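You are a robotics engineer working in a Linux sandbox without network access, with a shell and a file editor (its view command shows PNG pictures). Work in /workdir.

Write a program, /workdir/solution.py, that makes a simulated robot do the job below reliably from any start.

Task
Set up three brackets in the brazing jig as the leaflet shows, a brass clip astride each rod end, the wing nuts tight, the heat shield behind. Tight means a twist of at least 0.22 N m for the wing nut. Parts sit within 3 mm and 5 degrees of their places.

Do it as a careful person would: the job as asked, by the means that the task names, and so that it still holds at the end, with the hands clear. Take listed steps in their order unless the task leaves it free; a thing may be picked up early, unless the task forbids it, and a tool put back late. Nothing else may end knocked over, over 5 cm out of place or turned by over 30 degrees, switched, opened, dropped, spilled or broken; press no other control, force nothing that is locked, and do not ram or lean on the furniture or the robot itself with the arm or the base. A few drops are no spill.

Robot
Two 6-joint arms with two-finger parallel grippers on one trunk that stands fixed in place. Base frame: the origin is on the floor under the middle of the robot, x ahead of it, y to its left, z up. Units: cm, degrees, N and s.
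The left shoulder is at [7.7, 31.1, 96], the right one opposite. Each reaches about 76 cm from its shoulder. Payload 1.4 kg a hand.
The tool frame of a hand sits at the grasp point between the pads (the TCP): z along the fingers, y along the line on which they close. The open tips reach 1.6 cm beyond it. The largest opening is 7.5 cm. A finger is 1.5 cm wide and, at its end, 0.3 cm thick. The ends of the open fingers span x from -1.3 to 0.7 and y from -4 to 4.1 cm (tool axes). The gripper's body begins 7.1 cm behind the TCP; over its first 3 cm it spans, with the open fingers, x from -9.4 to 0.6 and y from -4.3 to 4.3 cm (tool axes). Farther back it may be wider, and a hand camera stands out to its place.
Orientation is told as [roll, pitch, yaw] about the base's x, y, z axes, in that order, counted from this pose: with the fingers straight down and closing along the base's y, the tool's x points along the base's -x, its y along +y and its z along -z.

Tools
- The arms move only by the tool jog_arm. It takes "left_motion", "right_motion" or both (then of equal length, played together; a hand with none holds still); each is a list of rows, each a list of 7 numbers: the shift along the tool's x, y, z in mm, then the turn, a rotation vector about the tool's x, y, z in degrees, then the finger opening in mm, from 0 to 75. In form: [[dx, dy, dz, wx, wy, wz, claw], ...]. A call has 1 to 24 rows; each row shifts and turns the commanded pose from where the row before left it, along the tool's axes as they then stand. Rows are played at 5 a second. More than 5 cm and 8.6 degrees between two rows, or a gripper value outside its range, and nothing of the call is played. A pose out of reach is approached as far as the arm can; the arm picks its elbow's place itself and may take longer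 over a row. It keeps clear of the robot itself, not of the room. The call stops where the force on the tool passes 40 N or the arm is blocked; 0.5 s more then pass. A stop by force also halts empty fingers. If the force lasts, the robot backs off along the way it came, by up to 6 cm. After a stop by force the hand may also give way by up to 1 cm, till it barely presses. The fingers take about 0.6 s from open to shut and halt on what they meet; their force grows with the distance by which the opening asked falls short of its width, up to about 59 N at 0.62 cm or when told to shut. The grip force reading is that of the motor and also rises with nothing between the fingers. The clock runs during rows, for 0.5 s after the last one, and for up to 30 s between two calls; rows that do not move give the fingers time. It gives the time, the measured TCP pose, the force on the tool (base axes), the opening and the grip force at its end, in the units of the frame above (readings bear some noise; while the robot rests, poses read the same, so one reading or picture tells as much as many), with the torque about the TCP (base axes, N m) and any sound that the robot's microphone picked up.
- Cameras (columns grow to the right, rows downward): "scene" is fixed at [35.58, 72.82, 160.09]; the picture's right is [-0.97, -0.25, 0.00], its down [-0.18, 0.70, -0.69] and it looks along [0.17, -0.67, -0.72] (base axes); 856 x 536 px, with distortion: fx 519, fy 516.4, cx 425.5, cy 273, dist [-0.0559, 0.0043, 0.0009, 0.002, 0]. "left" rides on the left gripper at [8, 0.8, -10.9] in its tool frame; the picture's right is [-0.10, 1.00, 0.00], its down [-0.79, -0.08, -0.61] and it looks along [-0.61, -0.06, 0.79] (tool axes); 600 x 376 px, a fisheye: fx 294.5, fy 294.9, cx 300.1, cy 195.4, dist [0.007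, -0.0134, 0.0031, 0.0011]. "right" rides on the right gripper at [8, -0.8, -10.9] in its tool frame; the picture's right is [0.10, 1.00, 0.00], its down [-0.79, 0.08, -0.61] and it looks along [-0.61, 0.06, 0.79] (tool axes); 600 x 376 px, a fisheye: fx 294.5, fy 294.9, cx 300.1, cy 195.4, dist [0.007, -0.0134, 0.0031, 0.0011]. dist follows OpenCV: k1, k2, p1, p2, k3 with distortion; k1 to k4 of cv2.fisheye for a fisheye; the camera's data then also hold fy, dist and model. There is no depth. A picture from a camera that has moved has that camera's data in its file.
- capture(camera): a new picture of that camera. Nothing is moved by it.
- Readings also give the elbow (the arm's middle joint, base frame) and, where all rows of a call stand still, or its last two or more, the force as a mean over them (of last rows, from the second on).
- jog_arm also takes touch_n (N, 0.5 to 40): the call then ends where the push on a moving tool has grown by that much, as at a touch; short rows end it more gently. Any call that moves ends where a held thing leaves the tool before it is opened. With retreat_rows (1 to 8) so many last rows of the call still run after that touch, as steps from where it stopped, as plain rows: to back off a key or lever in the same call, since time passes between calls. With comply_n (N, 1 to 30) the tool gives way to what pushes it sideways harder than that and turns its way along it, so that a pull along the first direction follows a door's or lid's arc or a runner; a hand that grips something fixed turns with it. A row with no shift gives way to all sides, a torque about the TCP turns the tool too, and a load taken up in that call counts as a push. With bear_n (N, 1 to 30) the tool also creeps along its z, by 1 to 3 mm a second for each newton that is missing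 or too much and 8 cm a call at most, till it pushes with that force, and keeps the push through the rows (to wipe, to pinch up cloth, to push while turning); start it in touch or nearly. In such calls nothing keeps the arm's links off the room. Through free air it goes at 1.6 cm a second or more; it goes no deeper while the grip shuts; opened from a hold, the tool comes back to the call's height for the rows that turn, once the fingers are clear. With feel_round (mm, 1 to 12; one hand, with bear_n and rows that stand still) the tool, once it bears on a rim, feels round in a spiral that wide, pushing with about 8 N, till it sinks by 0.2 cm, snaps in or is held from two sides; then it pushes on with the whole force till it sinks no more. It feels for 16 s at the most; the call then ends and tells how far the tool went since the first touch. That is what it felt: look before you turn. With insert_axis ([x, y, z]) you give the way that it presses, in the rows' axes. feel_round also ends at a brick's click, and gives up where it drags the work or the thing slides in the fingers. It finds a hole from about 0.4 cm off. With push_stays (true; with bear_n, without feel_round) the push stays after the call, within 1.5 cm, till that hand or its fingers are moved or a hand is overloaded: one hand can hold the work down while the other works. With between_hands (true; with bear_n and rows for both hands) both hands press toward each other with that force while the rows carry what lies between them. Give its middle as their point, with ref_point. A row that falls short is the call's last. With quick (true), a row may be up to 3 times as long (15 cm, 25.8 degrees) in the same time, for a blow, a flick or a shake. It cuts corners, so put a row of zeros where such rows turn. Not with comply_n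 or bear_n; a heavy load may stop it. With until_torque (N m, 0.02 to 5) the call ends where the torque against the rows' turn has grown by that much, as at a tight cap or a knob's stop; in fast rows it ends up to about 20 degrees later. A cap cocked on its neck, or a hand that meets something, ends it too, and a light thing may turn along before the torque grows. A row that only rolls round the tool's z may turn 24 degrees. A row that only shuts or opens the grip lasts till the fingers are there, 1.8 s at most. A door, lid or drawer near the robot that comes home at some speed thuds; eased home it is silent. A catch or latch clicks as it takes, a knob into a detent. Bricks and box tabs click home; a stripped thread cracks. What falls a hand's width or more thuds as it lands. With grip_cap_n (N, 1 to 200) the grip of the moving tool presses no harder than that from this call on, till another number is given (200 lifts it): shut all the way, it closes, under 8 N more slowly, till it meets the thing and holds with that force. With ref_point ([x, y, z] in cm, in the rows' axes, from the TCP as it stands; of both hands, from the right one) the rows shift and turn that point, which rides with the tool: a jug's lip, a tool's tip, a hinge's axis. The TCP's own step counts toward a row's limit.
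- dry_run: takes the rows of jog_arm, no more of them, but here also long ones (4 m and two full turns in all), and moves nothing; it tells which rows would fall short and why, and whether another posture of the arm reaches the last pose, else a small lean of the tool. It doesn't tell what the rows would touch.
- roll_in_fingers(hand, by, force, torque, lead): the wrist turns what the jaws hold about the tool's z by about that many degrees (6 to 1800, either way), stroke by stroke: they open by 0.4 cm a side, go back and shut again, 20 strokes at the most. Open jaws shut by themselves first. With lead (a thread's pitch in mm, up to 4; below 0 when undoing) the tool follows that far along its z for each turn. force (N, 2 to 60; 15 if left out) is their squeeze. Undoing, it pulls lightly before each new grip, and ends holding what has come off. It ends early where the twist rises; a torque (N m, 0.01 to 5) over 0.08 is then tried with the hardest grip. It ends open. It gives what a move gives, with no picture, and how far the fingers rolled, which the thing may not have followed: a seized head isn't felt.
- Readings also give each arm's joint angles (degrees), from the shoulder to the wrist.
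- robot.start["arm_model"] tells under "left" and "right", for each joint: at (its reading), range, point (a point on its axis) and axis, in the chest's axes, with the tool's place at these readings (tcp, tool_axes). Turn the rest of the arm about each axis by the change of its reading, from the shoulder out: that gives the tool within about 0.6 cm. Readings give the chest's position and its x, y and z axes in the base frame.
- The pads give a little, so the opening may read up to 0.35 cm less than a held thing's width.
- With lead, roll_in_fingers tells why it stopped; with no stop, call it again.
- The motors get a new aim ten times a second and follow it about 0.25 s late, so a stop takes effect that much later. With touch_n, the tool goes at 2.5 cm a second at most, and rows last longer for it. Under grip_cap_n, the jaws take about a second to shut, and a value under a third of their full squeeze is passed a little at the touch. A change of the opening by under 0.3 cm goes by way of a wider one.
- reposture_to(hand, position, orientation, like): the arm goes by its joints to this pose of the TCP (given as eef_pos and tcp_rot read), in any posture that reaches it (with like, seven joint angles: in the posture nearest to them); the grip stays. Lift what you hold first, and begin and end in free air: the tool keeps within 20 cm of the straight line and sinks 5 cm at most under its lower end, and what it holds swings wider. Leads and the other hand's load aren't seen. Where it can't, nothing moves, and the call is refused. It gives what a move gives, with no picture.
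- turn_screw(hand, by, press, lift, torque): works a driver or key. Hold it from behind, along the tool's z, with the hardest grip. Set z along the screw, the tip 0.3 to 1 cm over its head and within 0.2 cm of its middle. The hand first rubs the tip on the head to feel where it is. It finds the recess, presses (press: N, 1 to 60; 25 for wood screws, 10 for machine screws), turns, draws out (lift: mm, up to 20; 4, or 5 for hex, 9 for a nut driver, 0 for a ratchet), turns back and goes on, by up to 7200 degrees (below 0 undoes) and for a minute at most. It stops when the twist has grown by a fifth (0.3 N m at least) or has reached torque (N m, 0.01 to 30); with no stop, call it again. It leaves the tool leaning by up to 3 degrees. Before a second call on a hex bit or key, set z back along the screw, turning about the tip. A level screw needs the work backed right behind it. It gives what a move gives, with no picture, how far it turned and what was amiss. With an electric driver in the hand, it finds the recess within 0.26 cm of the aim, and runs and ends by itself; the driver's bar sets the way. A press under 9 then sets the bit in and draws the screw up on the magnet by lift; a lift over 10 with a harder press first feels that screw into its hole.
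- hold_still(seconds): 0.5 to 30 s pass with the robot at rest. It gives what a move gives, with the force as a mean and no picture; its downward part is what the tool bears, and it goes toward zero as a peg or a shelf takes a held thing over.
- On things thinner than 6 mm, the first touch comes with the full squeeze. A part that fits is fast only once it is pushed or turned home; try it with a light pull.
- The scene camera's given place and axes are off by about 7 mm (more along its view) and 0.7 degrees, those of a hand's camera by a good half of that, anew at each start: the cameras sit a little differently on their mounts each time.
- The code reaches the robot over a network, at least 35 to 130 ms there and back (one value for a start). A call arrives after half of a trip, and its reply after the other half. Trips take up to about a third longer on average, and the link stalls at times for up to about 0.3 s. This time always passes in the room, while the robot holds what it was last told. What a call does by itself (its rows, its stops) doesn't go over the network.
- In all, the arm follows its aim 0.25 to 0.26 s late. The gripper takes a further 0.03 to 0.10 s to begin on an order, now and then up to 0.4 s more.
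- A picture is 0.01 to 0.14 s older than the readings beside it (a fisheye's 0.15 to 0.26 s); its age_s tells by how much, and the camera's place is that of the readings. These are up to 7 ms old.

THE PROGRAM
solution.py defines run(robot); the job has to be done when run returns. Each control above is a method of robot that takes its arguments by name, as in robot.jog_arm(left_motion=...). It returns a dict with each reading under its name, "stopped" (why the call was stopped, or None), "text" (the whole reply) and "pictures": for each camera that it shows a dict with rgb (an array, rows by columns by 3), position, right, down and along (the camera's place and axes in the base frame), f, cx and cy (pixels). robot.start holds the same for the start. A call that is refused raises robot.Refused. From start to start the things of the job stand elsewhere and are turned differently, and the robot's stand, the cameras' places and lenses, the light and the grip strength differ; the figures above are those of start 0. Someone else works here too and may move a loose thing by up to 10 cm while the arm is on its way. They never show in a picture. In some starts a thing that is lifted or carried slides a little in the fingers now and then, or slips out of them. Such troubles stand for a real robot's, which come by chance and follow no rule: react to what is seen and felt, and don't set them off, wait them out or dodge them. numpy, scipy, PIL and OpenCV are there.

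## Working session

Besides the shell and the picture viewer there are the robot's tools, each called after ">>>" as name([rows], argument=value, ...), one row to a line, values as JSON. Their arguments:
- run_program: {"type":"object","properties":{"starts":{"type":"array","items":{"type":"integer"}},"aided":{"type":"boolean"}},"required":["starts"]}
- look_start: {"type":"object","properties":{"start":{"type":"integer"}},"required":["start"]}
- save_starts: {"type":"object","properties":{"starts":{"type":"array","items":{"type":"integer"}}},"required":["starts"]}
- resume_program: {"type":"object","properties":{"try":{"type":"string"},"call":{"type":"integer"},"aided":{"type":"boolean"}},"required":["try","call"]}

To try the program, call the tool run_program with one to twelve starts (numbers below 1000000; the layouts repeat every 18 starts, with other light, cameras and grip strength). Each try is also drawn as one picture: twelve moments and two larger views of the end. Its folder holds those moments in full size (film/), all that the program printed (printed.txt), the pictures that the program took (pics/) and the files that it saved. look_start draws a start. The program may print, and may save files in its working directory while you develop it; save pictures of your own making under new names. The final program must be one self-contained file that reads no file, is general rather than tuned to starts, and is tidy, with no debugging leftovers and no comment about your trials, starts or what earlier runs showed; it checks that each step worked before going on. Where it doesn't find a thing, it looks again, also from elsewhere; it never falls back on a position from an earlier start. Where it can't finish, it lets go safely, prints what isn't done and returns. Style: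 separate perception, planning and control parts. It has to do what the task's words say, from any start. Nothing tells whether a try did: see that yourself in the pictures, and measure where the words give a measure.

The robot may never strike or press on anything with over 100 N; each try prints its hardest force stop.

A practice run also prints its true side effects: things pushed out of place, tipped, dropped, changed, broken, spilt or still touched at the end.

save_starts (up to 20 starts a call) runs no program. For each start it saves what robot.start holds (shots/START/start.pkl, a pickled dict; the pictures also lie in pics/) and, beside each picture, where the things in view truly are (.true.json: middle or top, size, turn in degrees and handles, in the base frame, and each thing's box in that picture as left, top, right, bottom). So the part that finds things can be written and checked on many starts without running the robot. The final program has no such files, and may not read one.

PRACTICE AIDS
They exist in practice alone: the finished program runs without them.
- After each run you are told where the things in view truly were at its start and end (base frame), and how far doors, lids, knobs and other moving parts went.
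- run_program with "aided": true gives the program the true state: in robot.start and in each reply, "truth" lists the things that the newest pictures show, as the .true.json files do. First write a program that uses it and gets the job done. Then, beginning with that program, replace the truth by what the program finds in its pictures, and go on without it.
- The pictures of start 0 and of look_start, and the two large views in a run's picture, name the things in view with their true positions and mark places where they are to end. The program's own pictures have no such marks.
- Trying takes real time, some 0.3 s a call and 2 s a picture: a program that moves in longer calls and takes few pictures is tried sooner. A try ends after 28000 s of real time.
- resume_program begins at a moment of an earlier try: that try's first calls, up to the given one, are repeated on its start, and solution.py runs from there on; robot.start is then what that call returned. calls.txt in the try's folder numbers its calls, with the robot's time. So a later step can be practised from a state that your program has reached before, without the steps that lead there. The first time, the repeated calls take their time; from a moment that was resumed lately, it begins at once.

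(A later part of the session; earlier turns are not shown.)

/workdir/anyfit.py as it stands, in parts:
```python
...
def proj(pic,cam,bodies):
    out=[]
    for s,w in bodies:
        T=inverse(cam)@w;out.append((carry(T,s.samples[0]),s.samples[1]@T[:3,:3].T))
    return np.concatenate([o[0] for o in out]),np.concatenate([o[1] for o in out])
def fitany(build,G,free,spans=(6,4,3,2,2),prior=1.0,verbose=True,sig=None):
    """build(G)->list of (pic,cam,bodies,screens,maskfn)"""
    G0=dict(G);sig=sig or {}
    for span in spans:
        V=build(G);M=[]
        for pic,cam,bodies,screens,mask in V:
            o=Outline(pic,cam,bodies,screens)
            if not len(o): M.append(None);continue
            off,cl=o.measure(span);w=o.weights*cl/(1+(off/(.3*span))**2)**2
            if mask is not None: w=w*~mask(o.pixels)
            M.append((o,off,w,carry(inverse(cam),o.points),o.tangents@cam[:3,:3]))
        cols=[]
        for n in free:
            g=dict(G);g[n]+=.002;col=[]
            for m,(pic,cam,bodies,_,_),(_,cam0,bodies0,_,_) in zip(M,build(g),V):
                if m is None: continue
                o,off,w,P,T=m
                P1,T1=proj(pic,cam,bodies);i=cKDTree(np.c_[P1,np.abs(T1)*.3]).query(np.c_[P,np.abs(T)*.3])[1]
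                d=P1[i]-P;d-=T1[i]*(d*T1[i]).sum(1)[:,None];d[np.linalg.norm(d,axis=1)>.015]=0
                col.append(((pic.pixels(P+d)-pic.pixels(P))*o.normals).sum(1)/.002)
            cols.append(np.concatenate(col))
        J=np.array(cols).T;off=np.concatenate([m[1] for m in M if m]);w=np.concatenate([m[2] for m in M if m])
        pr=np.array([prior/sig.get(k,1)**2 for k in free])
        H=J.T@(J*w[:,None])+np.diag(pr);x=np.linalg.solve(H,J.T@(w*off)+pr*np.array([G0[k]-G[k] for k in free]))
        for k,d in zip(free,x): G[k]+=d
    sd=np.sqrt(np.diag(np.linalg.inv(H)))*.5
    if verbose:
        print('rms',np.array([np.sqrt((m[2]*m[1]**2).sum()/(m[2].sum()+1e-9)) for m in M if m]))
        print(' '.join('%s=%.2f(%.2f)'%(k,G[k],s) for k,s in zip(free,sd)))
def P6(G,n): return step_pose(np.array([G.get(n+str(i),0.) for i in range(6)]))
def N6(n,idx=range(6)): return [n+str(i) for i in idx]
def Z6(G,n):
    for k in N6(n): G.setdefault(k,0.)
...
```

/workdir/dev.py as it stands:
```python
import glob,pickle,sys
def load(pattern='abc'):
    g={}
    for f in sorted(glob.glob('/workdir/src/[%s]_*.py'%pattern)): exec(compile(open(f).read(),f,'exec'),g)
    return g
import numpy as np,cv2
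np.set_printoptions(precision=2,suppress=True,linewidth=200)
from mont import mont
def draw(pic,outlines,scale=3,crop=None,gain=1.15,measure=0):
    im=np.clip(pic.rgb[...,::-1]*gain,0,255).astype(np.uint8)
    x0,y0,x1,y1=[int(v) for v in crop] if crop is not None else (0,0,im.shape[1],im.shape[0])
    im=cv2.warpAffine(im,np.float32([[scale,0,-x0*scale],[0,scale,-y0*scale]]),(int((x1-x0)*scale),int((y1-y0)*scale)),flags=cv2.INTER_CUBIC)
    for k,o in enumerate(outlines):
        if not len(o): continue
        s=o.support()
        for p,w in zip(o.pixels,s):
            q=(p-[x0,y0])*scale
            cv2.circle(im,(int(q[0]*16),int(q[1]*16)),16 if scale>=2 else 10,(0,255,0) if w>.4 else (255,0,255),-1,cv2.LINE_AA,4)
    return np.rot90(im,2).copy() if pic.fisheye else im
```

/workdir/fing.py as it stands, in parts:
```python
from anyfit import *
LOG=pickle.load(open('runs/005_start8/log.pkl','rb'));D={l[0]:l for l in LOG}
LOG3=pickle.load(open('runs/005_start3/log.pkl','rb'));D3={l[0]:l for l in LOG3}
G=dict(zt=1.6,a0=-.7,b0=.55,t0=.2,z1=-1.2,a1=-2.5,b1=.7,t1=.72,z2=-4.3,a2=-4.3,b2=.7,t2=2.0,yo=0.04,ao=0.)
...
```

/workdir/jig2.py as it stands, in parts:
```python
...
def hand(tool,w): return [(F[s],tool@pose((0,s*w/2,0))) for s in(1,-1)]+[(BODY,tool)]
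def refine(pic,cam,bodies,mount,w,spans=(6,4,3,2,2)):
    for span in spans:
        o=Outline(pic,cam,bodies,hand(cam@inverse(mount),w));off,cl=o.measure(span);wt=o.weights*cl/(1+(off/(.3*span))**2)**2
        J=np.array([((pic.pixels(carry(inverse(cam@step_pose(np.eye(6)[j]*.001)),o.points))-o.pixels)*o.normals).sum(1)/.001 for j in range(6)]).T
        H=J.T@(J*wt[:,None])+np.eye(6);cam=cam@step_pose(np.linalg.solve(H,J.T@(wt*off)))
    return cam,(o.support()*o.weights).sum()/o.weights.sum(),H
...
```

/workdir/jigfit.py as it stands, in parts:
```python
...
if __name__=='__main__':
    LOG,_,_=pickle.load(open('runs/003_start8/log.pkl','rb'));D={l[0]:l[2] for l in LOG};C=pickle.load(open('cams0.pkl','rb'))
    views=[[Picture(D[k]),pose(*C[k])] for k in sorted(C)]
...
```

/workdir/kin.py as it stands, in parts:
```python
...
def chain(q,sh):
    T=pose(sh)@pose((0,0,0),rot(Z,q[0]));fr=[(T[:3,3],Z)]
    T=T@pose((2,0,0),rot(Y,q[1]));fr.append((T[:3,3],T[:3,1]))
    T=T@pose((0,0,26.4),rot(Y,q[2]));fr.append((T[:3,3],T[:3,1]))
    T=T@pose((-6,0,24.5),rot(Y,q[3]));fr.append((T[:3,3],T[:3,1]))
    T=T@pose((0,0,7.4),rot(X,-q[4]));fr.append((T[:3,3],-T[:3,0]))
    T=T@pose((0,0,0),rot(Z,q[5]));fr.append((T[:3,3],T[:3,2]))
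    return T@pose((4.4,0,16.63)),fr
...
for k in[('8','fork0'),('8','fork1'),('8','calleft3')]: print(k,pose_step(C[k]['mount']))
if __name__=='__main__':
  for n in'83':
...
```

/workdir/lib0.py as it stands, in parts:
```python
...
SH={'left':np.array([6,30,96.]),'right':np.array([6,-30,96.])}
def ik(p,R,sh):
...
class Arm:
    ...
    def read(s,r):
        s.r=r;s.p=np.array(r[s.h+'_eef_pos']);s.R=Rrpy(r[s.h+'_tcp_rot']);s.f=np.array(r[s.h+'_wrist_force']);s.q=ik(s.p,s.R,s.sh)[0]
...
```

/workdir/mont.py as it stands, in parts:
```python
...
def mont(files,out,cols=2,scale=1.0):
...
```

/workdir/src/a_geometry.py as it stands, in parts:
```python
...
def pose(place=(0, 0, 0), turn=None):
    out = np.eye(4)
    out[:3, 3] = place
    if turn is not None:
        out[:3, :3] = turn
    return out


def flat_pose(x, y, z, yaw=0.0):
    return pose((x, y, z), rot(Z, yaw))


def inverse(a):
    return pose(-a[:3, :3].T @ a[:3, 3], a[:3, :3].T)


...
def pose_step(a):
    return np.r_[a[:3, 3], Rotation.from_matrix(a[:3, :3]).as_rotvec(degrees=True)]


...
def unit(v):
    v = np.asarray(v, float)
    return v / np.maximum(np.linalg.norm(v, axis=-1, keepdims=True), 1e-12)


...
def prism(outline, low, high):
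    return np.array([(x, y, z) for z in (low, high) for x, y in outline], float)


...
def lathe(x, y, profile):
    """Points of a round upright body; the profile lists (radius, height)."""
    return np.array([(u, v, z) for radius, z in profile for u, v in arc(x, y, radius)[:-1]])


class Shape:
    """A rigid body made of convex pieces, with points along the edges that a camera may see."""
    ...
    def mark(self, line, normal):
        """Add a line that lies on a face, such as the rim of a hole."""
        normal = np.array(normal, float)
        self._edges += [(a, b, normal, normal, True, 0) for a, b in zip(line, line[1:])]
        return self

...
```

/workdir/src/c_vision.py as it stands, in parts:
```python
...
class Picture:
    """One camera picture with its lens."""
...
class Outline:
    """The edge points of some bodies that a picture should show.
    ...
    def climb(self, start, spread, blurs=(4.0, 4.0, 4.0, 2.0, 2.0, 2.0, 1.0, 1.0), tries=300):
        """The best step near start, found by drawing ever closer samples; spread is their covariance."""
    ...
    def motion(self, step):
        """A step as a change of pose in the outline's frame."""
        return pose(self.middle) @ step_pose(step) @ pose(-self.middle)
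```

```bash
cd /workdir
cat > parts.py <<'E'
from jig2 import *
import kin
PG=dict(sw=2.4,sl=4.88,sr=-4.88,sq=-3.28,st=.2,h1=3.58,h2=-.62,hx=-1.3,hr=.37, rw=2.4,rr=.3,ra=3.15,re=-5.85, cl=.6,cw=.5,ch=.8,ct=.15,cc=.12,cu=.65,
 al=3.2,aw=1.0,ah=1.4,ab=.3,ap=.4,ar=.5, nr=.85,nh=1.0,ni=.35,nt=.2,w1z=.25,w2u=1.95,w2z=1.1,w3z=1.8,w4u=1.7,w4z=2.1,w5u=1.2,w6u=.6,
 hl=11.5,ht=.6,hh=7.6, bx=16.,by=12.,bt=.9, kx0=.65,kx1=1.6,ky=8.,kw=1.,kz=2., px=1.5,py=3.5, rl=11.5,rb=.5,r1=4.5,r2=-4.5)
def tube(a,b,r,n=16):
    d=unit(np.subtract(b,a));u=unit(np.cross(d,Z));v=np.cross(d,u);t=np.linspace(0,2*np.pi,n,endpoint=False)
    ring=r*(np.cos(t)[:,None]*u+np.sin(t)[:,None]*v);return np.r_[a+ring,b+ring]
def shapes(g):
    g=type('g',(),g);S={}
    s=Shape().add(prism([(g.sw,g.sl),(-g.sw,g.sl),(-g.sw,g.sq),(g.sw,g.sr)],0,g.st),shade=-1,crease=170)
    for y in(g.h1,g.h2): s.mark(np.c_[arc(g.hx,y,g.hr,count=17),np.full(17,g.st)],Z)
    S['sheet']=s
    s=Shape();long=lambda a,b:np.linalg.norm(a-b)>.25
    for y in(g.rw,-g.rw): s.add(tube(np.array((g.re,y,g.rr)),np.array((g.ra,y,g.rr)),g.rr),crease=170)
    A=np.c_[arc(g.ra,0,g.rw,-90,90,13),np.full(13,g.rr)]
    for a,b in zip(A,A[1:]): s.add(tube(a,b,g.rr),keep=long,crease=170)
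    S['rod']=s
    s=Shape(.12)
    for k in(1,-1): s.add([(x,k*y,z) for x in(g.cl,-g.cl) for y,z in((g.cw,0),(g.cw-g.ct,0),(g.cw-g.ct,g.cu),(g.cw,g.cu))],keep=lambda a,b:min(a[2],b[2])<.1,crease=60)
    s.add([(x,k*y,z) for x in(g.cl,-g.cl) for k in(1,-1) for y,z in((g.cw,g.cu),(g.cw-g.cc*.3,g.ch-g.cc*.3),(g.cw-g.cc,g.ch))],crease=80,keep=lambda a,b:max(a[2],b[2])>g.cu+.01 or abs(a[1]-b[1])>.1)
    S['clip']=s
    s=Shape(.2).add(box((g.aw,-g.aw),(g.al,-g.al),(g.ab,g.ah)),keep=lambda a,b:max(a[2],b[2])>1 or abs(a[1]-b[1])>1)
    for k in(1,-1): s.add(box((g.aw,-g.aw),(k*g.al,k*(g.al-g.ap)),(0,g.ab)),keep=lambda a,b:min(a[2],b[2])<.1)
    S['strap']=s.mark(np.c_[arc(0,0,g.ar,count=17),np.full(17,g.ah)],Z)
    s=Shape(.15).add(lathe(0,0,[(g.nr,0),(g.nr,g.nh)])).mark(np.c_[arc(0,0,g.ni,count=17),np.full(17,g.nh)],Z)
    for k in(1,-1): s.add([(k*u,y,z) for y in(g.nt,-g.nt) for u,z in((.7,g.w1z),(g.w2u,g.w2z),(g.w2u,g.w3z),(g.w4u,g.w4z),(g.w5u,g.w4z),(g.w6u,g.nh))],crease=170)
    S['nut']=s
    S['shield']=Shape(.4).add(box((g.ht,-g.ht),(g.hl,-g.hl),(0,g.hh)))
    S['board']=Shape(.6).add(box((g.bx,-g.bx),(g.by,-g.by),(-g.bt,0)))
    s=Shape()
    for a in(1,-1):
        for b in(1,-1): s.add(box((a*g.kx0,a*g.kx1),(b*g.ky-g.kw,b*g.ky+g.kw),(0,g.kz)))
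    S['holders']=s
    S['ped']=Shape().add(box((g.px,-g.px),(g.py,-g.py),(-.9,0)))
    S['rails']=Shape(.5)
    for x in(g.r1,g.r2): S['rails'].add(box((x-g.rb,x+g.rb),(g.rl,-g.rl),(0,1.0)))
    return S
NAMES={'sheet offcut':('sheet',.1),'bent rod':('rod',.3),'clamp strap':('strap',.7),'brass clip':('clip',.4),'heat shield':('shield',3.8),'wing nut':('nut',1.05)}
if __name__=='__main__':
    import json
    for s in(8,3):
        t=json.load(open(glob.glob('shots/%d/pics/*scene.true.json'%s)[0]));t=t if isinstance(t,list) else t.get('things',t)
        print(t[0]);print([(x['name'],x.get('middle',x.get('top')),x.get('turn')) for x in t if 'board' in x['name'] or 'nut' in x['name'] or 'tray' in x['name']], set(x['name'] for x in t))
    for r in('005_start8','005_start3','003_start8'):
        L=pickle.load(open('runs/%s/log.pkl'%r,'rb'));L=L[0] if isinstance(L,tuple) else L
        print({(x['name'],str(x.get('middle',x.get('top'))),str(x.get('size')),str(x.get('turn'))) for l in L for x in l[5] if x['name'] not in NAMES or 'nut' in x['name']})
E
python parts.py | tail -n +6
```

```text
{'name': 'sheet offcut', 'centre': [38.5, 33.9, 75.9], 'size': [9.8, 4.8, 0.2], 'yaw': -88.0, 'tilt': 0, 'foot_top_z': [75.8, 76.0], 'box': [315, 140, 353, 173]}
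[] {'heat shield', 'brass clip', 'clamp strap', 'sheet offcut', 'bent rod'}
set()
set()
set()
```

```bash
cd /workdir && cat > t.py <<'E'
from parts import *
import json
for s in range(18):
    T={}
    for f in glob.glob('shots/%d/pics/*.true.json'%s):
        t=json.load(open(f));t=t if isinstance(t,list) else t.get('things',t)
        for x in t: T[x['name'],tuple(x.get('centre',x.get('top',[0])))]=x
    print(s,[(k[0][:5],*k[1],v['yaw'],*v['size'][:2]) if 'nut' not in k[0] else (*k[1][:2],v['yaw']) for k,v in sorted(T.items()) if k[0] not in NAMES or 'nut' in k[0]],'shield',[(*k[1][:2],v['yaw']) for k,v in T.items() if 'shield' in k[0]],'rod',[(*k[1][:2],) for k,v in T.items() if 'rod' in k[0]][:1])
E
python t.py | tail -18
```

```text
0 [] shield [(72.9, 29.3, -93.0)] rod [(68.8, -29.2)]
1 [('rod b', 55.1, -28.6, 74.9, -90.0, 24.0, 32.0), (42.4, -19.3, 66.0), (42.6, -36.1, -50.0), (42.6, -28.6, -70.0)] shield [(66.7, 38.5, -89.0)] rod [(62.5, -20.4)]
2 [] shield [(56.0, 29.4, -89.0)] rod [(51.2, -29.1)]
3 [] shield [(63.0, 29.0, -90.0)] rod [(57.5, -30.4)]
4 [] shield [(67.5, 24.6, -93.0)] rod [(62.4, -34.8)]
5 [] shield [(72.8, 31.0, -89.0)] rod [(68.8, -29.7)]
6 [('sheet', 55.0, 38.4, 75.4, -87.0, 24.0, 32.0), (44.5, -20.2, -89.0), (44.7, -27.7, -69.0), (44.8, -35.2, -49.0)] shield [(68.0, 39.0, -87.0)] rod [(64.4, -19.2)]
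7 [] shield [(70.6, 30.9, -89.0)] rod [(61.5, -29.2)]
8 [] shield [(61.0, 28.6, -90.0)] rod [(57.3, -30.9)]
9 [] shield [(64.8, 28.1, -91.0)] rod [(56.3, -29.5)]
10 [('rod b', 60.1, -38.6, 74.9, -90.0, 24.0, 32.0), (45.7, -46.1, -130.0), (47.6, -38.6, -70.0), (47.6, -31.1, -90.0)] shield [(75.0, 28.2, -91.0)] rod [(67.5, -30.4)]
11 [] shield [(68.9, 33.2, -93.0)] rod [(64.1, -23.9)]
12 [(43.7, -32.3, -71.0), (43.8, -24.8, -91.0)] shield [(72.5, 35.3, -92.0)] rod [(63.6, -24.3)]
13 [(42.6, -21.1, -90.0)] shield [(69.3, 39.3, -93.0)] rod [(62.5, -20.4)]
14 [] shield [(73.0, 27.6, -92.0)] rod [(66.0, -31.0)]
15 [] shield [(71.1, 23.3, -89.0)] rod [(67.5, -35.4)]
16 [] shield [(72.0, 28.9, -88.0)] rod [(68.9, -28.9)]
17 [] shield [(71.0, 45.3, -91.0)] rod [(62.5, -15.4)]
```

```bash
cd /workdir && cat > partfit.py <<'E'
from parts import *
import json
C=pickle.load(open('cal.pkl','rb'))
def calib(n,h):
    V=[v for k,v in C.items() if k[0]==n and v['h']==h and k[1].startswith('cal')];sh=lib0.SH[h]
    Q=np.array([lib0.ik(v['T'][:3,3],v['T'][:3,:3],sh)[0] for v in V]);TT=[v['cam']@inverse(v['mount']) for v in V]
    f=lambda x:np.r_[(np.array([pose_step(inverse(kin.chain(q+x[:6],sh)[0])@pose(x[6:9])@Tt) for q,Tt in zip(Q,TT)])/[.1,.1,.1,.2,.2,.2]).ravel(),x[:6]/[.7,.5,.5,4,4,4]]
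    x=least_squares(f,np.r_[np.zeros(6),51,-5,81.5]).x
    return lambda p,R:pose(JIG-x[6:9])@kin.chain(lib0.ik(p,R,sh)[0]+x[:6],sh)[0]
JIG=np.array([51.,-5.3,81.5]);G=dict(PG);G.update(JG_={}) ;del G['JG_'];SC={};views=[]
for n in '83':
    T={}
    for f in glob.glob('shots/%s/pics/*.true.json'%n):
        t=json.load(open(f));t=t if isinstance(t,list) else t.get('things',t)
        for x in t: T[x['name'],tuple(x['centre'])]=x
    B=[]
    for x in T.values():
        k,dz=NAMES[x['name']]
        if k=='strap' and (x['tilt']>0 or n=='8' and x['centre'][2]>75): continue
        B.append((k,flat_pose(x['centre'][0],x['centre'][1],x['centre'][2]-dz,x['yaw']+90)))
        if k=='sheet': B.append(('ped',B[-1][1]))
    sh=[b[1] for b in B if b[0]=='shield'][0];B+=[('board',sh@pose((-13,0,0))),('holders',sh)]
    R=sorted([b[1] for b in B if b[0]=='rod'],key=lambda a:a[1,3]);d=R[2][:3,3]-R[0][:3,3];rb=flat_pose(*R[1][:2,3],74.9,np.degrees(np.arctan2(-d[0],d[1])))
    B+=[('rails',rb),('board',rb@pose((-7.4,0,0)))]+[('nut',rb@flat_pose(-19.9,y,0,a)) for y,a in((7.5,90),(0,110),(-7.5,130))]
    SC[n]=B;LOG=pickle.load(open('runs/005_start%s/log.pkl'%n,'rb'));cal={h:calib(n,h) for h in('left','right')};S=shapes(G)
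    for l in LOG:
        if l[0][:2] not in('lb','rb'): continue
        h=l[1];pic=Picture(l[2]);T=pose(l[3],l[4]);mount=P6(FG,h+n)@inverse(T)@pic.told;cam=cal[h](l[3],l[4])@mount
        idx=[i for i,b in enumerate(B) if (b[1][1,3]>0)==(h=='left')];bodies=[(S[B[i][0]],B[i][1]) for i in idx]
        o=Outline(pic,cam,bodies,hand(cam@inverse(mount),7.5));st=o.climb(np.zeros(6),np.diag([.5,.5,.5,.7,.7,.7])**2)
        c,q,H=refine(pic,inverse(o.motion(st))@cam,bodies,mount,7.5,(5,4,3,3));print(n,l[0],round(q,2),(c@inverse(mount)-cam@inverse(mount))[:3,3],pose_step(inverse(cam)@c)[3:])
        views.append((n,l[0],pic,c,mount,idx))
pickle.dump((SC,[(v[0],v[1],v[3],v[4],v[5]) for v in views]),open('pf.pkl','wb'))
mont([draw(v[2],[Outline(v[2],v[3],[(S[SC[v[0]][i][0]],SC[v[0]][i][1]) for i in v[5]],hand(v[3]@inverse(v[4]),7.5))],1.6,(0,0,600,280)) for v in [views[i] for i in(0,2,3,4,7,9,11,13)]],'v/a.png',2)
E
python partfit.py | tail -n +8
```

```text
8 lb4 0.7 [ 0.59 -0.23  1.29] [-0.55  1.73  2.4 ]
8 lb5 0.6 [-0.11 -0.14 -0.1 ] [-0.08 -0.42 -0.23]
8 lb6 0.65 [-0.15 -0.34  0.01] [-0.26  0.32 -0.04]
8 rb0 0.68 [-0.09 -0.15 -0.07] [-1.08  0.54  0.76]
8 rb1 0.65 [ 0.43 -0.41 -0.02] [1.08 0.25 0.84]
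8 rb2 0.69 [-0.19 -0.1  -0.02] [-0.89  0.45  0.66]
8 rb3 0.68 [-0.19 -0.03  0.08] [-1.26  0.08  0.38]
8 rb4 0.61 [-0.17 -0.09  0.13] [-1.41 -0.25  0.44]
8 rb5 0.61 [-0.12 -0.31 -0.1 ] [-0.71  0.47  1.24]
8 rb6 0.68 [-0.2   0.06  0.21] [-1.01 -0.36  0.03]
8 rb7 0.64 [-0.04  0.11 -0.09] [0.05 0.05 1.22]
3 lb0 0.7 [-0.09 -0.59 -0.1 ] [-0.72  0.45  0.51]
3 lb1 0.75 [-0.22 -0.66 -0.09] [-0.49 -0.15  0.02]
3 lb2 0.61 [-0.07 -0.36 -0.12] [-0.67 -0.14  0.16]
3 lb3 0.61 [-0.17 -0.35 -0.2 ] [-0.46 -0.13 -0.32]
3 lb4 0.72 [ 0.03 -0.38 -0.07] [-0.82 -0.1   0.46]
3 lb5 0.59 [-0.12 -0.18 -0.37] [-0.47 -0.36  0.17]
3 lb6 0.65 [-0.16 -0.43 -0.15] [-0.35  0.09  0.21]
3 rb0 0.6 [-0.73 -0.31 -0.05] [-3.01  1.2   0.75]
3 rb1 0.6 [ 0.49 -0.42 -0.06] [1.12 0.78 1.11]
3 rb2 0.57 [-0.19 -0.05 -0.24] [-0.72  0.49  0.85]
3 rb3 0.58 [-0.17 -0.02 -0.1 ] [-1.16  0.19  0.56]
3 rb4 0.54 [-0.14 -0.08 -0.06] [-1.24 -0.31  0.58]
3 rb5 0.53 [ 0.11 -0.14 -0.31] [-0.13  0.74  1.21]
3 rb6 0.64 [-0.29  0.08  0.03] [-0.77 -0.54  0.07]
3 rb7 0.54 [ 0.12  0.12 -0.34] [0.3  0.64 1.45]
```

View /workdir/v/a.png

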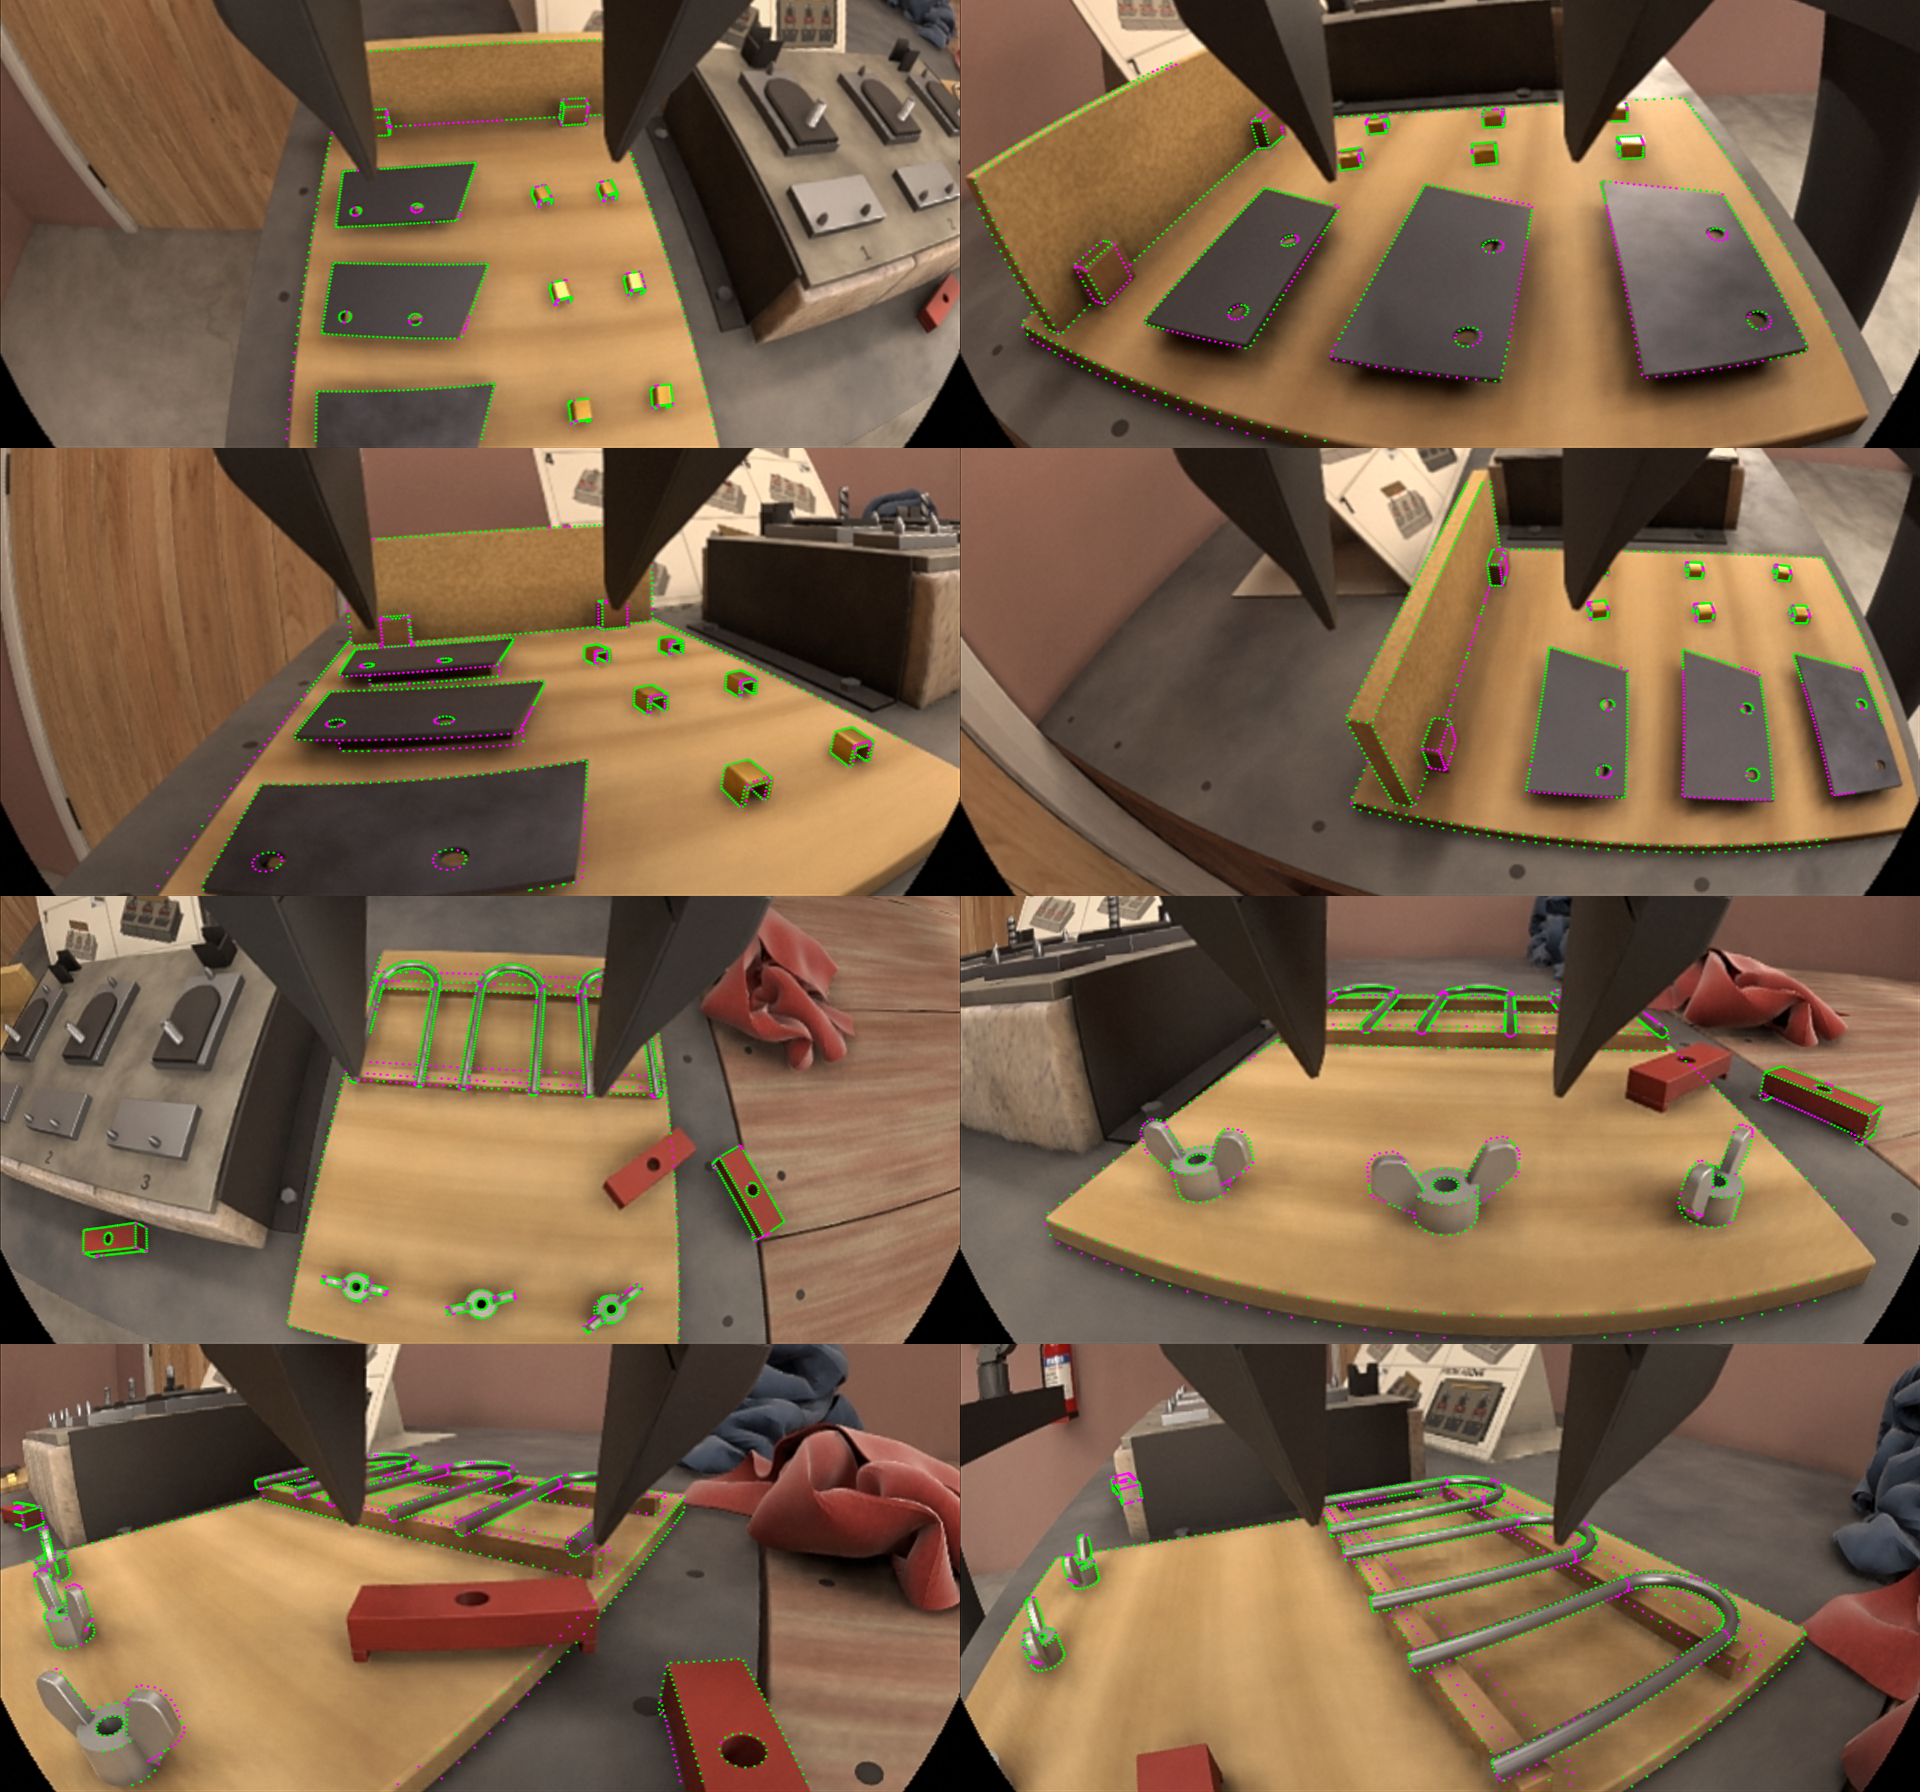

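```bash
cd /workdir && python - <<'E'
s=open('anyfit.py').read()
s=s.replace("""                P1,T1=proj(pic,cam,bodies);i=""","""                if np.array_equal(cam,cam0) and all(a[0] is b[0] and np.array_equal(a[1],b[1]) for a,b in zip(bodies,bodies0)): col.append(np.zeros(len(o)));continue
                P1,T1=proj(pic,cam,bodies);i=""")
s=s.replace("for k,s in zip(free,sd)))","for k,s in zip(free,sd) if '_' not in k))")
open('anyfit.py','w').write(s)
E
cat > partfit2.py <<'E'
from parts import *
import functools
SC,VV=pickle.load(open('pf.pkl','rb'));G=dict(PG);G.update(r1=3.9,r2=-4.9,kz=1.6,kx1=1.4)
D={(n,l[0]):l for n in'83' for l in pickle.load(open('runs/005_start%s/log.pkl'%n,'rb'))}
VV=[v for v in VV if v[0]=='8' or v[1] in('lb5','lb2','lb6','rb4','rb5','rb7')];pics=[Picture(D[v[0],v[1]][2]) for v in VV]
cams=[];ps=[]
for i,v in enumerate(VV): Z6(G,'c%d_'%i);cams+=N6('c%d_'%i)
for n in'83':
    for i,b in enumerate(SC[n]):
        Z6(G,'p%s%d_'%(n,i))
        if b[0] not in('ped',): ps+=N6('p%s%d_'%(n,i),(0,1,5) if b[0]!='strap' else range(6))
@functools.lru_cache(200)
def sh(t): return shapes(dict(zip(PG,t)))
def build(g):
    S=sh(tuple(g[k] for k in PG));W={n:[(S[b[0]],b[1]@P6(g,'p%s%d_'%(n,i-(b[0]=='ped')))) for i,b in enumerate(SC[n])] for n in'83'};out=[]
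    for i,(n,_,c,m,idx) in enumerate(VV):
        cam=c@P6(g,'c%d_'%i);out.append((pics[i],cam,[W[n][j] for j in idx],hand(cam@inverse(m),7.5),None))
    return out
sig={k:.1 if k[-1] in'012' else 1.5 for k in ps}
fitany(build,G,cams+ps,(5,4,3),sig=sig,verbose=False)
fitany(build,G,cams+ps+[k for k in PG if k not in('bx','hl','hh','st','by')],(5,4,3,3,2,2),sig={**sig,**{k:.3 for k in PG}})
pickle.dump(G,open('pf2.pkl','wb'));V=build(G)
mont([draw(V[i][0],[Outline(*V[i][:4])],4,c) for i,c in((5,(40,20,340,160)),(2,(120,20,420,160)),(9,(120,50,420,190)),(11,(180,40,480,180)),(13,(50,20,350,160)),(6,(120,20,420,160)))],'v/a.png',2)
E
time python partfit2.py | tail -n 3
```

```text
('8', 'calleft3') [  8.53   1.32 -10.75 -28.47 -31.32  91.8 ]
rms [0.2  0.21 0.23 0.27 0.22 0.25 0.26 0.25 0.36 0.27 0.27 0.27 0.29 0.28 0.25 0.21 0.27 0.24 0.28 0.32 0.3 ]
sw=2.42(0.00) sl=4.89(0.02) sr=-4.95(0.02) sq=-3.16(0.02) h1=3.47(0.02) h2=-0.75(0.02) hx=-1.19(0.01) hr=0.34(0.00) rw=2.42(0.00) rr=0.30(0.00) ra=3.13(0.03) re=-5.82(0.03) cl=0.61(0.00) cw=0.50(0.00) ch=0.82(0.01) ct=0.08(0.01) cc=0.12(0.02) cu=0.70(0.01) al=3.19(0.01) aw=0.99(0.00) ah=1.36(0.01) ab=0.41(0.01) ap=0.36(0.02) ar=0.46(0.01) nr=0.85(0.00) nh=1.03(0.00) ni=0.34(0.00) nt=0.19(0.00) w1z=-0.03(0.02) w2u=1.91(0.01) w2z=1.19(0.01) w3z=1.76(0.03) w4u=1.73(0.01) w4z=2.04(0.01) w5u=1.10(0.01) w6u=0.57(0.01) ht=0.59(0.01) bt=0.76(0.01) kx0=0.62(0.04) kx1=1.69(0.04) ky=8.01(0.01) kw=1.13(0.01) kz=1.83(0.01) px=1.24(0.01) py=3.57(0.02) rl=11.40(0.02) rb=0.47(0.00) r1=3.73(0.04) r2=-4.88(0.04)
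real	1m23.496s
user	1m22.293s
sys	0m2.239s
```

View /workdir/v/a.png

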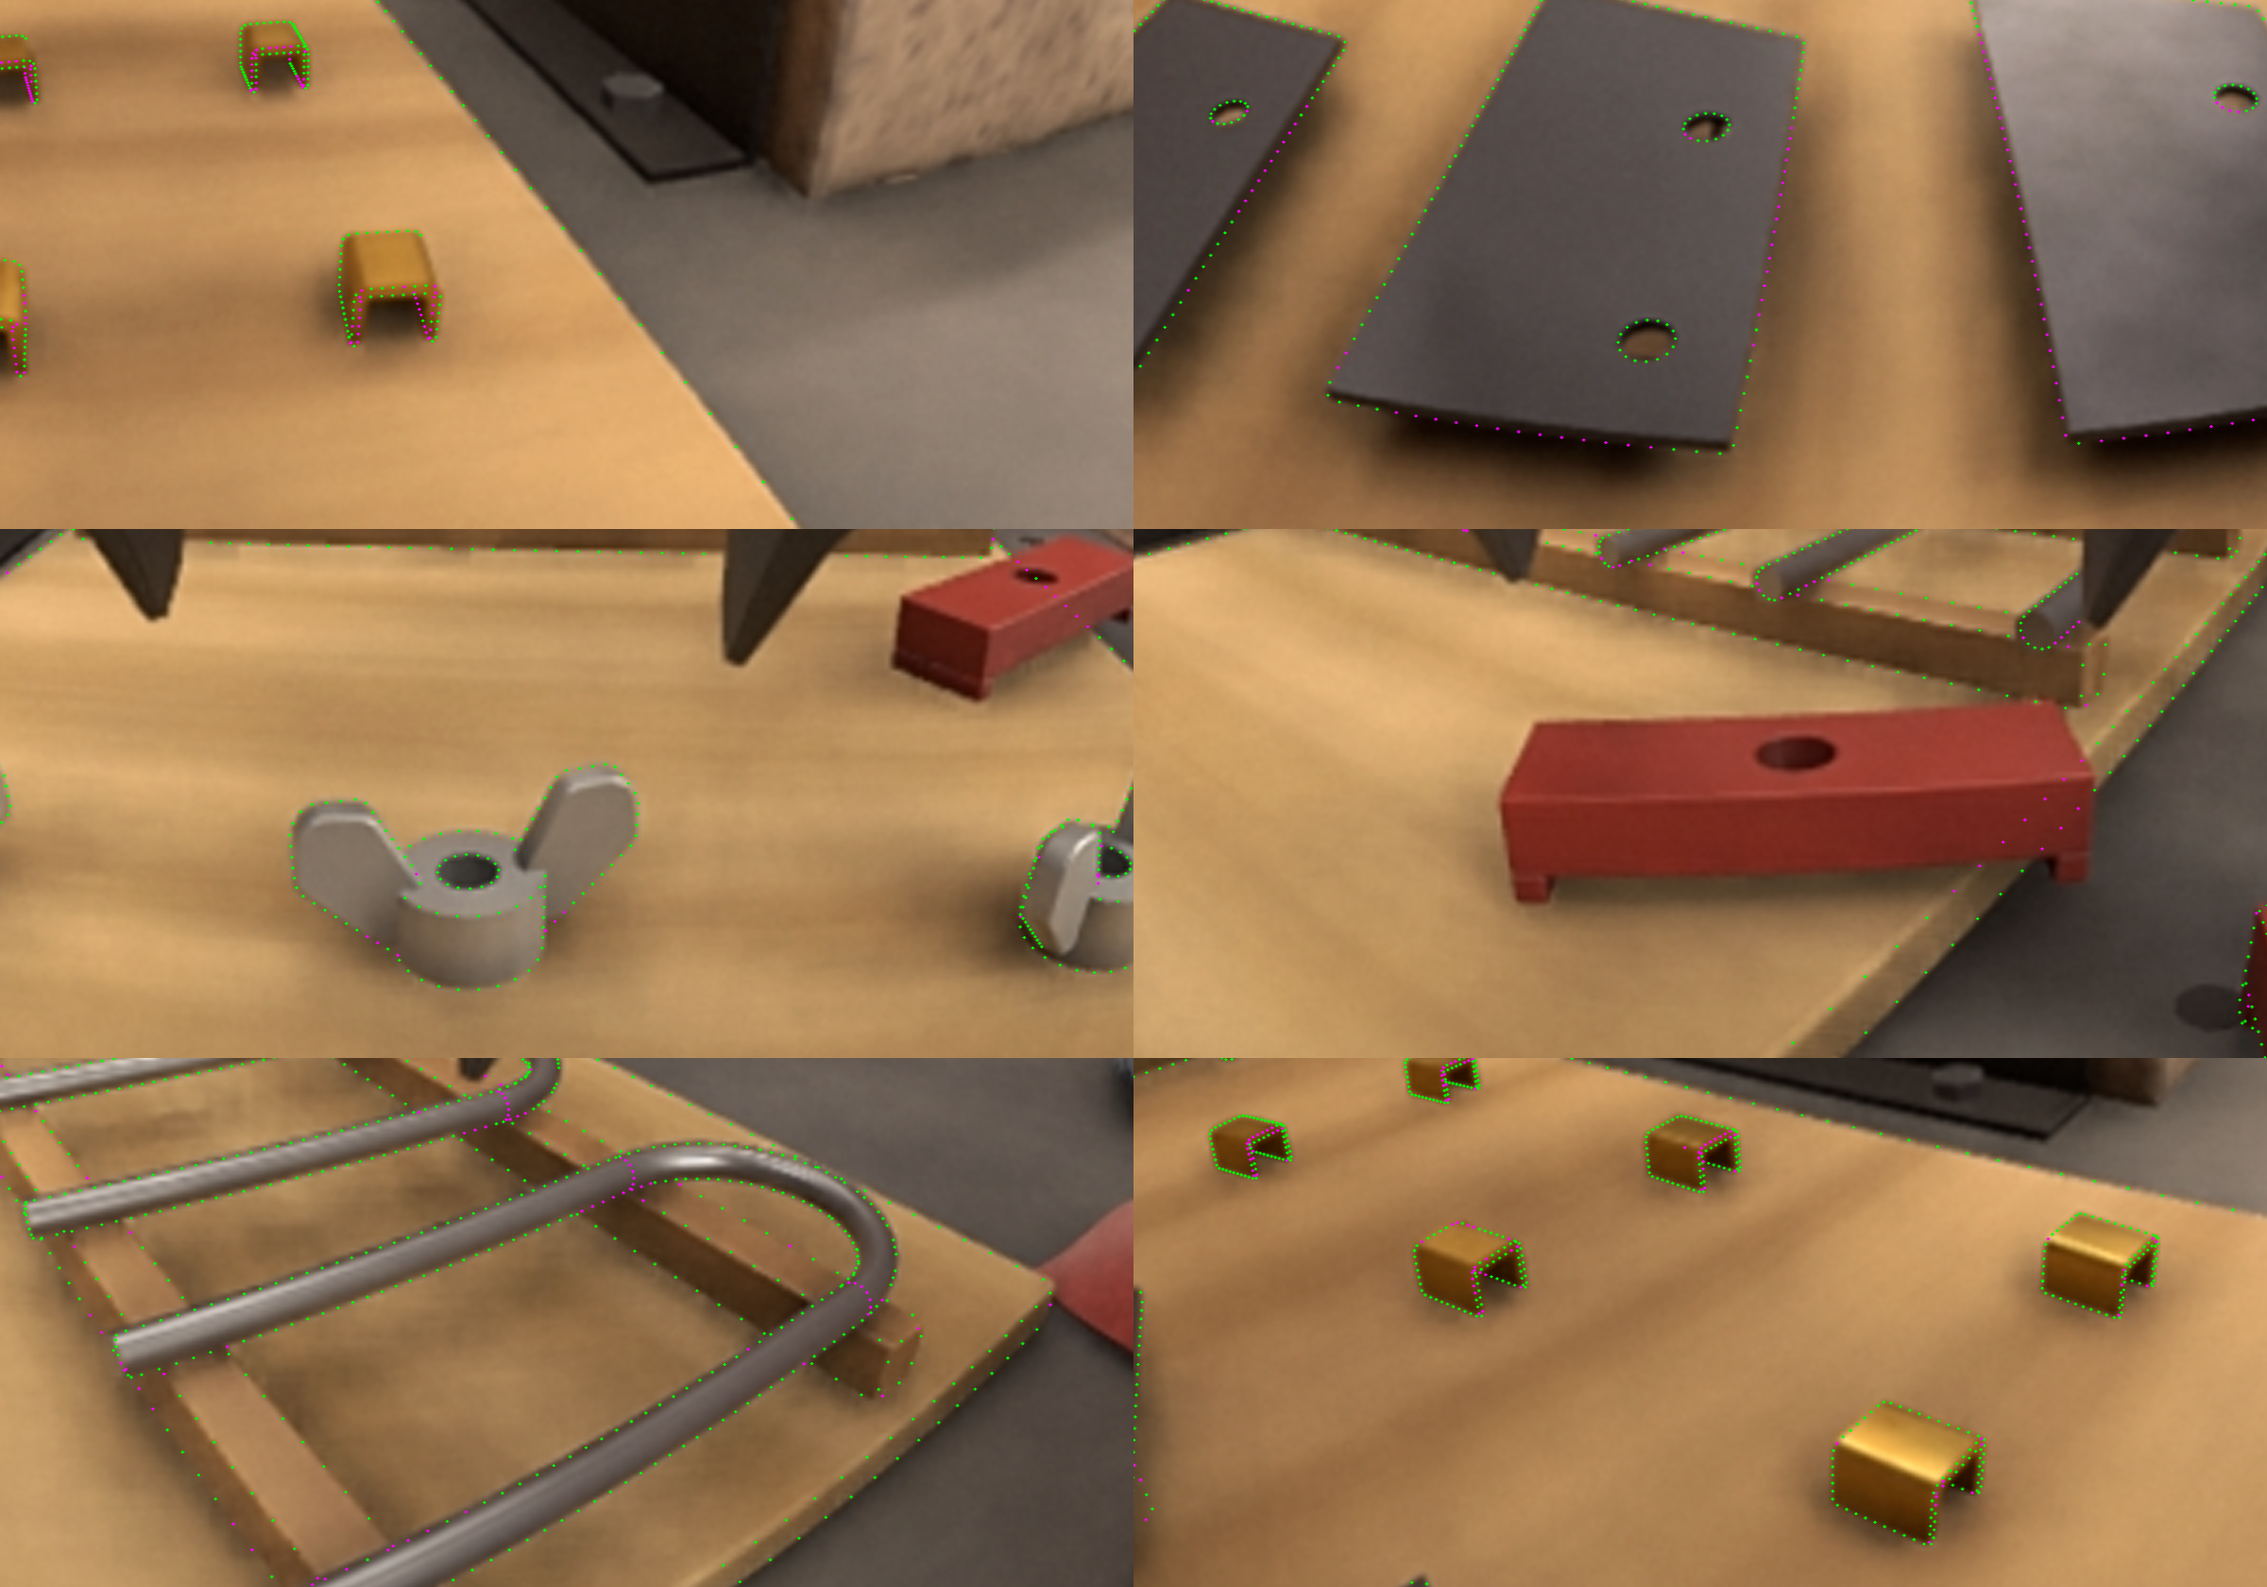

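```bash
cd /workdir && cat > jig3.py <<'E'
from parts import *
import functools
C=pickle.load(open('cal.pkl','rb'));D={(n,l[0]):l for n in'83' for l in pickle.load(open('runs/005_start%s/log.pkl'%n,'rb'))}
K=[k for i,k in enumerate(C) if C[k]['q']>.68 and (k[1][0]=='f' or i%3==0)];G=dict(JG);G.update(kz=3.3);cams=[]
for i in range(len(K)): Z6(G,'c%d_'%i);cams+=N6('c%d_'%i)
pics=[Picture(D[k][2]) for k in K]
@functools.lru_cache(200)
def sh(t): return jig(dict(zip(JG,t)))
def build(g):
    S=sh(tuple(g[k] for k in JG));out=[]
    for i,k in enumerate(K):
        cam=C[k]['cam']@P6(g,'c%d_'%i);out.append((pics[i],cam,[(S,np.eye(4))],hand(cam@inverse(C[k]['mount']),7.5),None))
    return out
fitany(build,G,cams+[k for k in JG if k not in('st',)],(5,4,3,3,2,2),sig={k:.3 for k in JG})
pickle.dump(G,open('jig3.pkl','wb'));V=build(G);i=K.index(('3','fork1'));j=K.index(('3','fork0'));k=K.index(('8','fork0'))
ims=[draw(V[i][0],[Outline(*V[i][:4])],5,(150,10,330,130)),draw(V[i][0],[Outline(*V[i][:4])],5,(0,70,180,190)),draw(V[j][0],[Outline(*V[j][:4])],5,(200,0,380,120)),draw(V[k][0],[Outline(*V[k][:4])],5,(100,70,280,190))]
mont(ims,'v/a.png',2)
SC,VV=pickle.load(open('pf.pkl','rb'));G2=pickle.load(open('pf2.pkl','rb'));VV=[v for v in VV if v[0]=='8'];S=sh(tuple(G[k] for k in JG))
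for i,v in enumerate(VV):
    if v[1] in('lb0','lb1','rb0','rb1','lb3','lb5','rb2'):
        pic=Picture(D[v[0],v[1]][2]);cam=v[2]@P6(G2,'c%d_'%i);g={};Z6(g,'j')
        fitany(lambda g:[(pic,cam,[(S,pose((51,-5.3,81.5))@P6(g,'j'))],hand(cam@inverse(v[3]),7.5),None)],g,N6('j',(0,1,2,5)),(10,8,6,5,4,3,2))
E
time python jig3.py | tail -n +7
```

```text
j0=-0.26(0.02) j1=-0.47(0.03) j2=-0.49(0.02) j5=-0.00(0.05)
rms [0.25]
j0=-0.27(0.02) j1=-0.39(0.03) j2=-0.38(0.02) j5=0.14(0.06)
rms [0.36]
j0=-0.19(0.13) j1=-0.29(0.15) j2=-0.25(0.01) j5=-0.20(0.23)
rms [0.41]
j0=-0.22(0.09) j1=-0.26(0.10) j2=-0.25(0.01) j5=0.21(0.15)
rms [0.28]
j0=-0.50(0.01) j1=-0.48(0.02) j2=-0.01(0.02) j5=0.02(0.04)
rms [0.39]
j0=0.16(0.03) j1=0.20(0.04) j2=-0.51(0.04) j5=0.97(0.12)
rms [0.29]
j0=-0.81(0.07) j1=-0.61(0.09) j2=-0.20(0.01) j5=-0.06(0.10)
real	0m51.767s
user	0m50.361s
sys	0m2.203s
```

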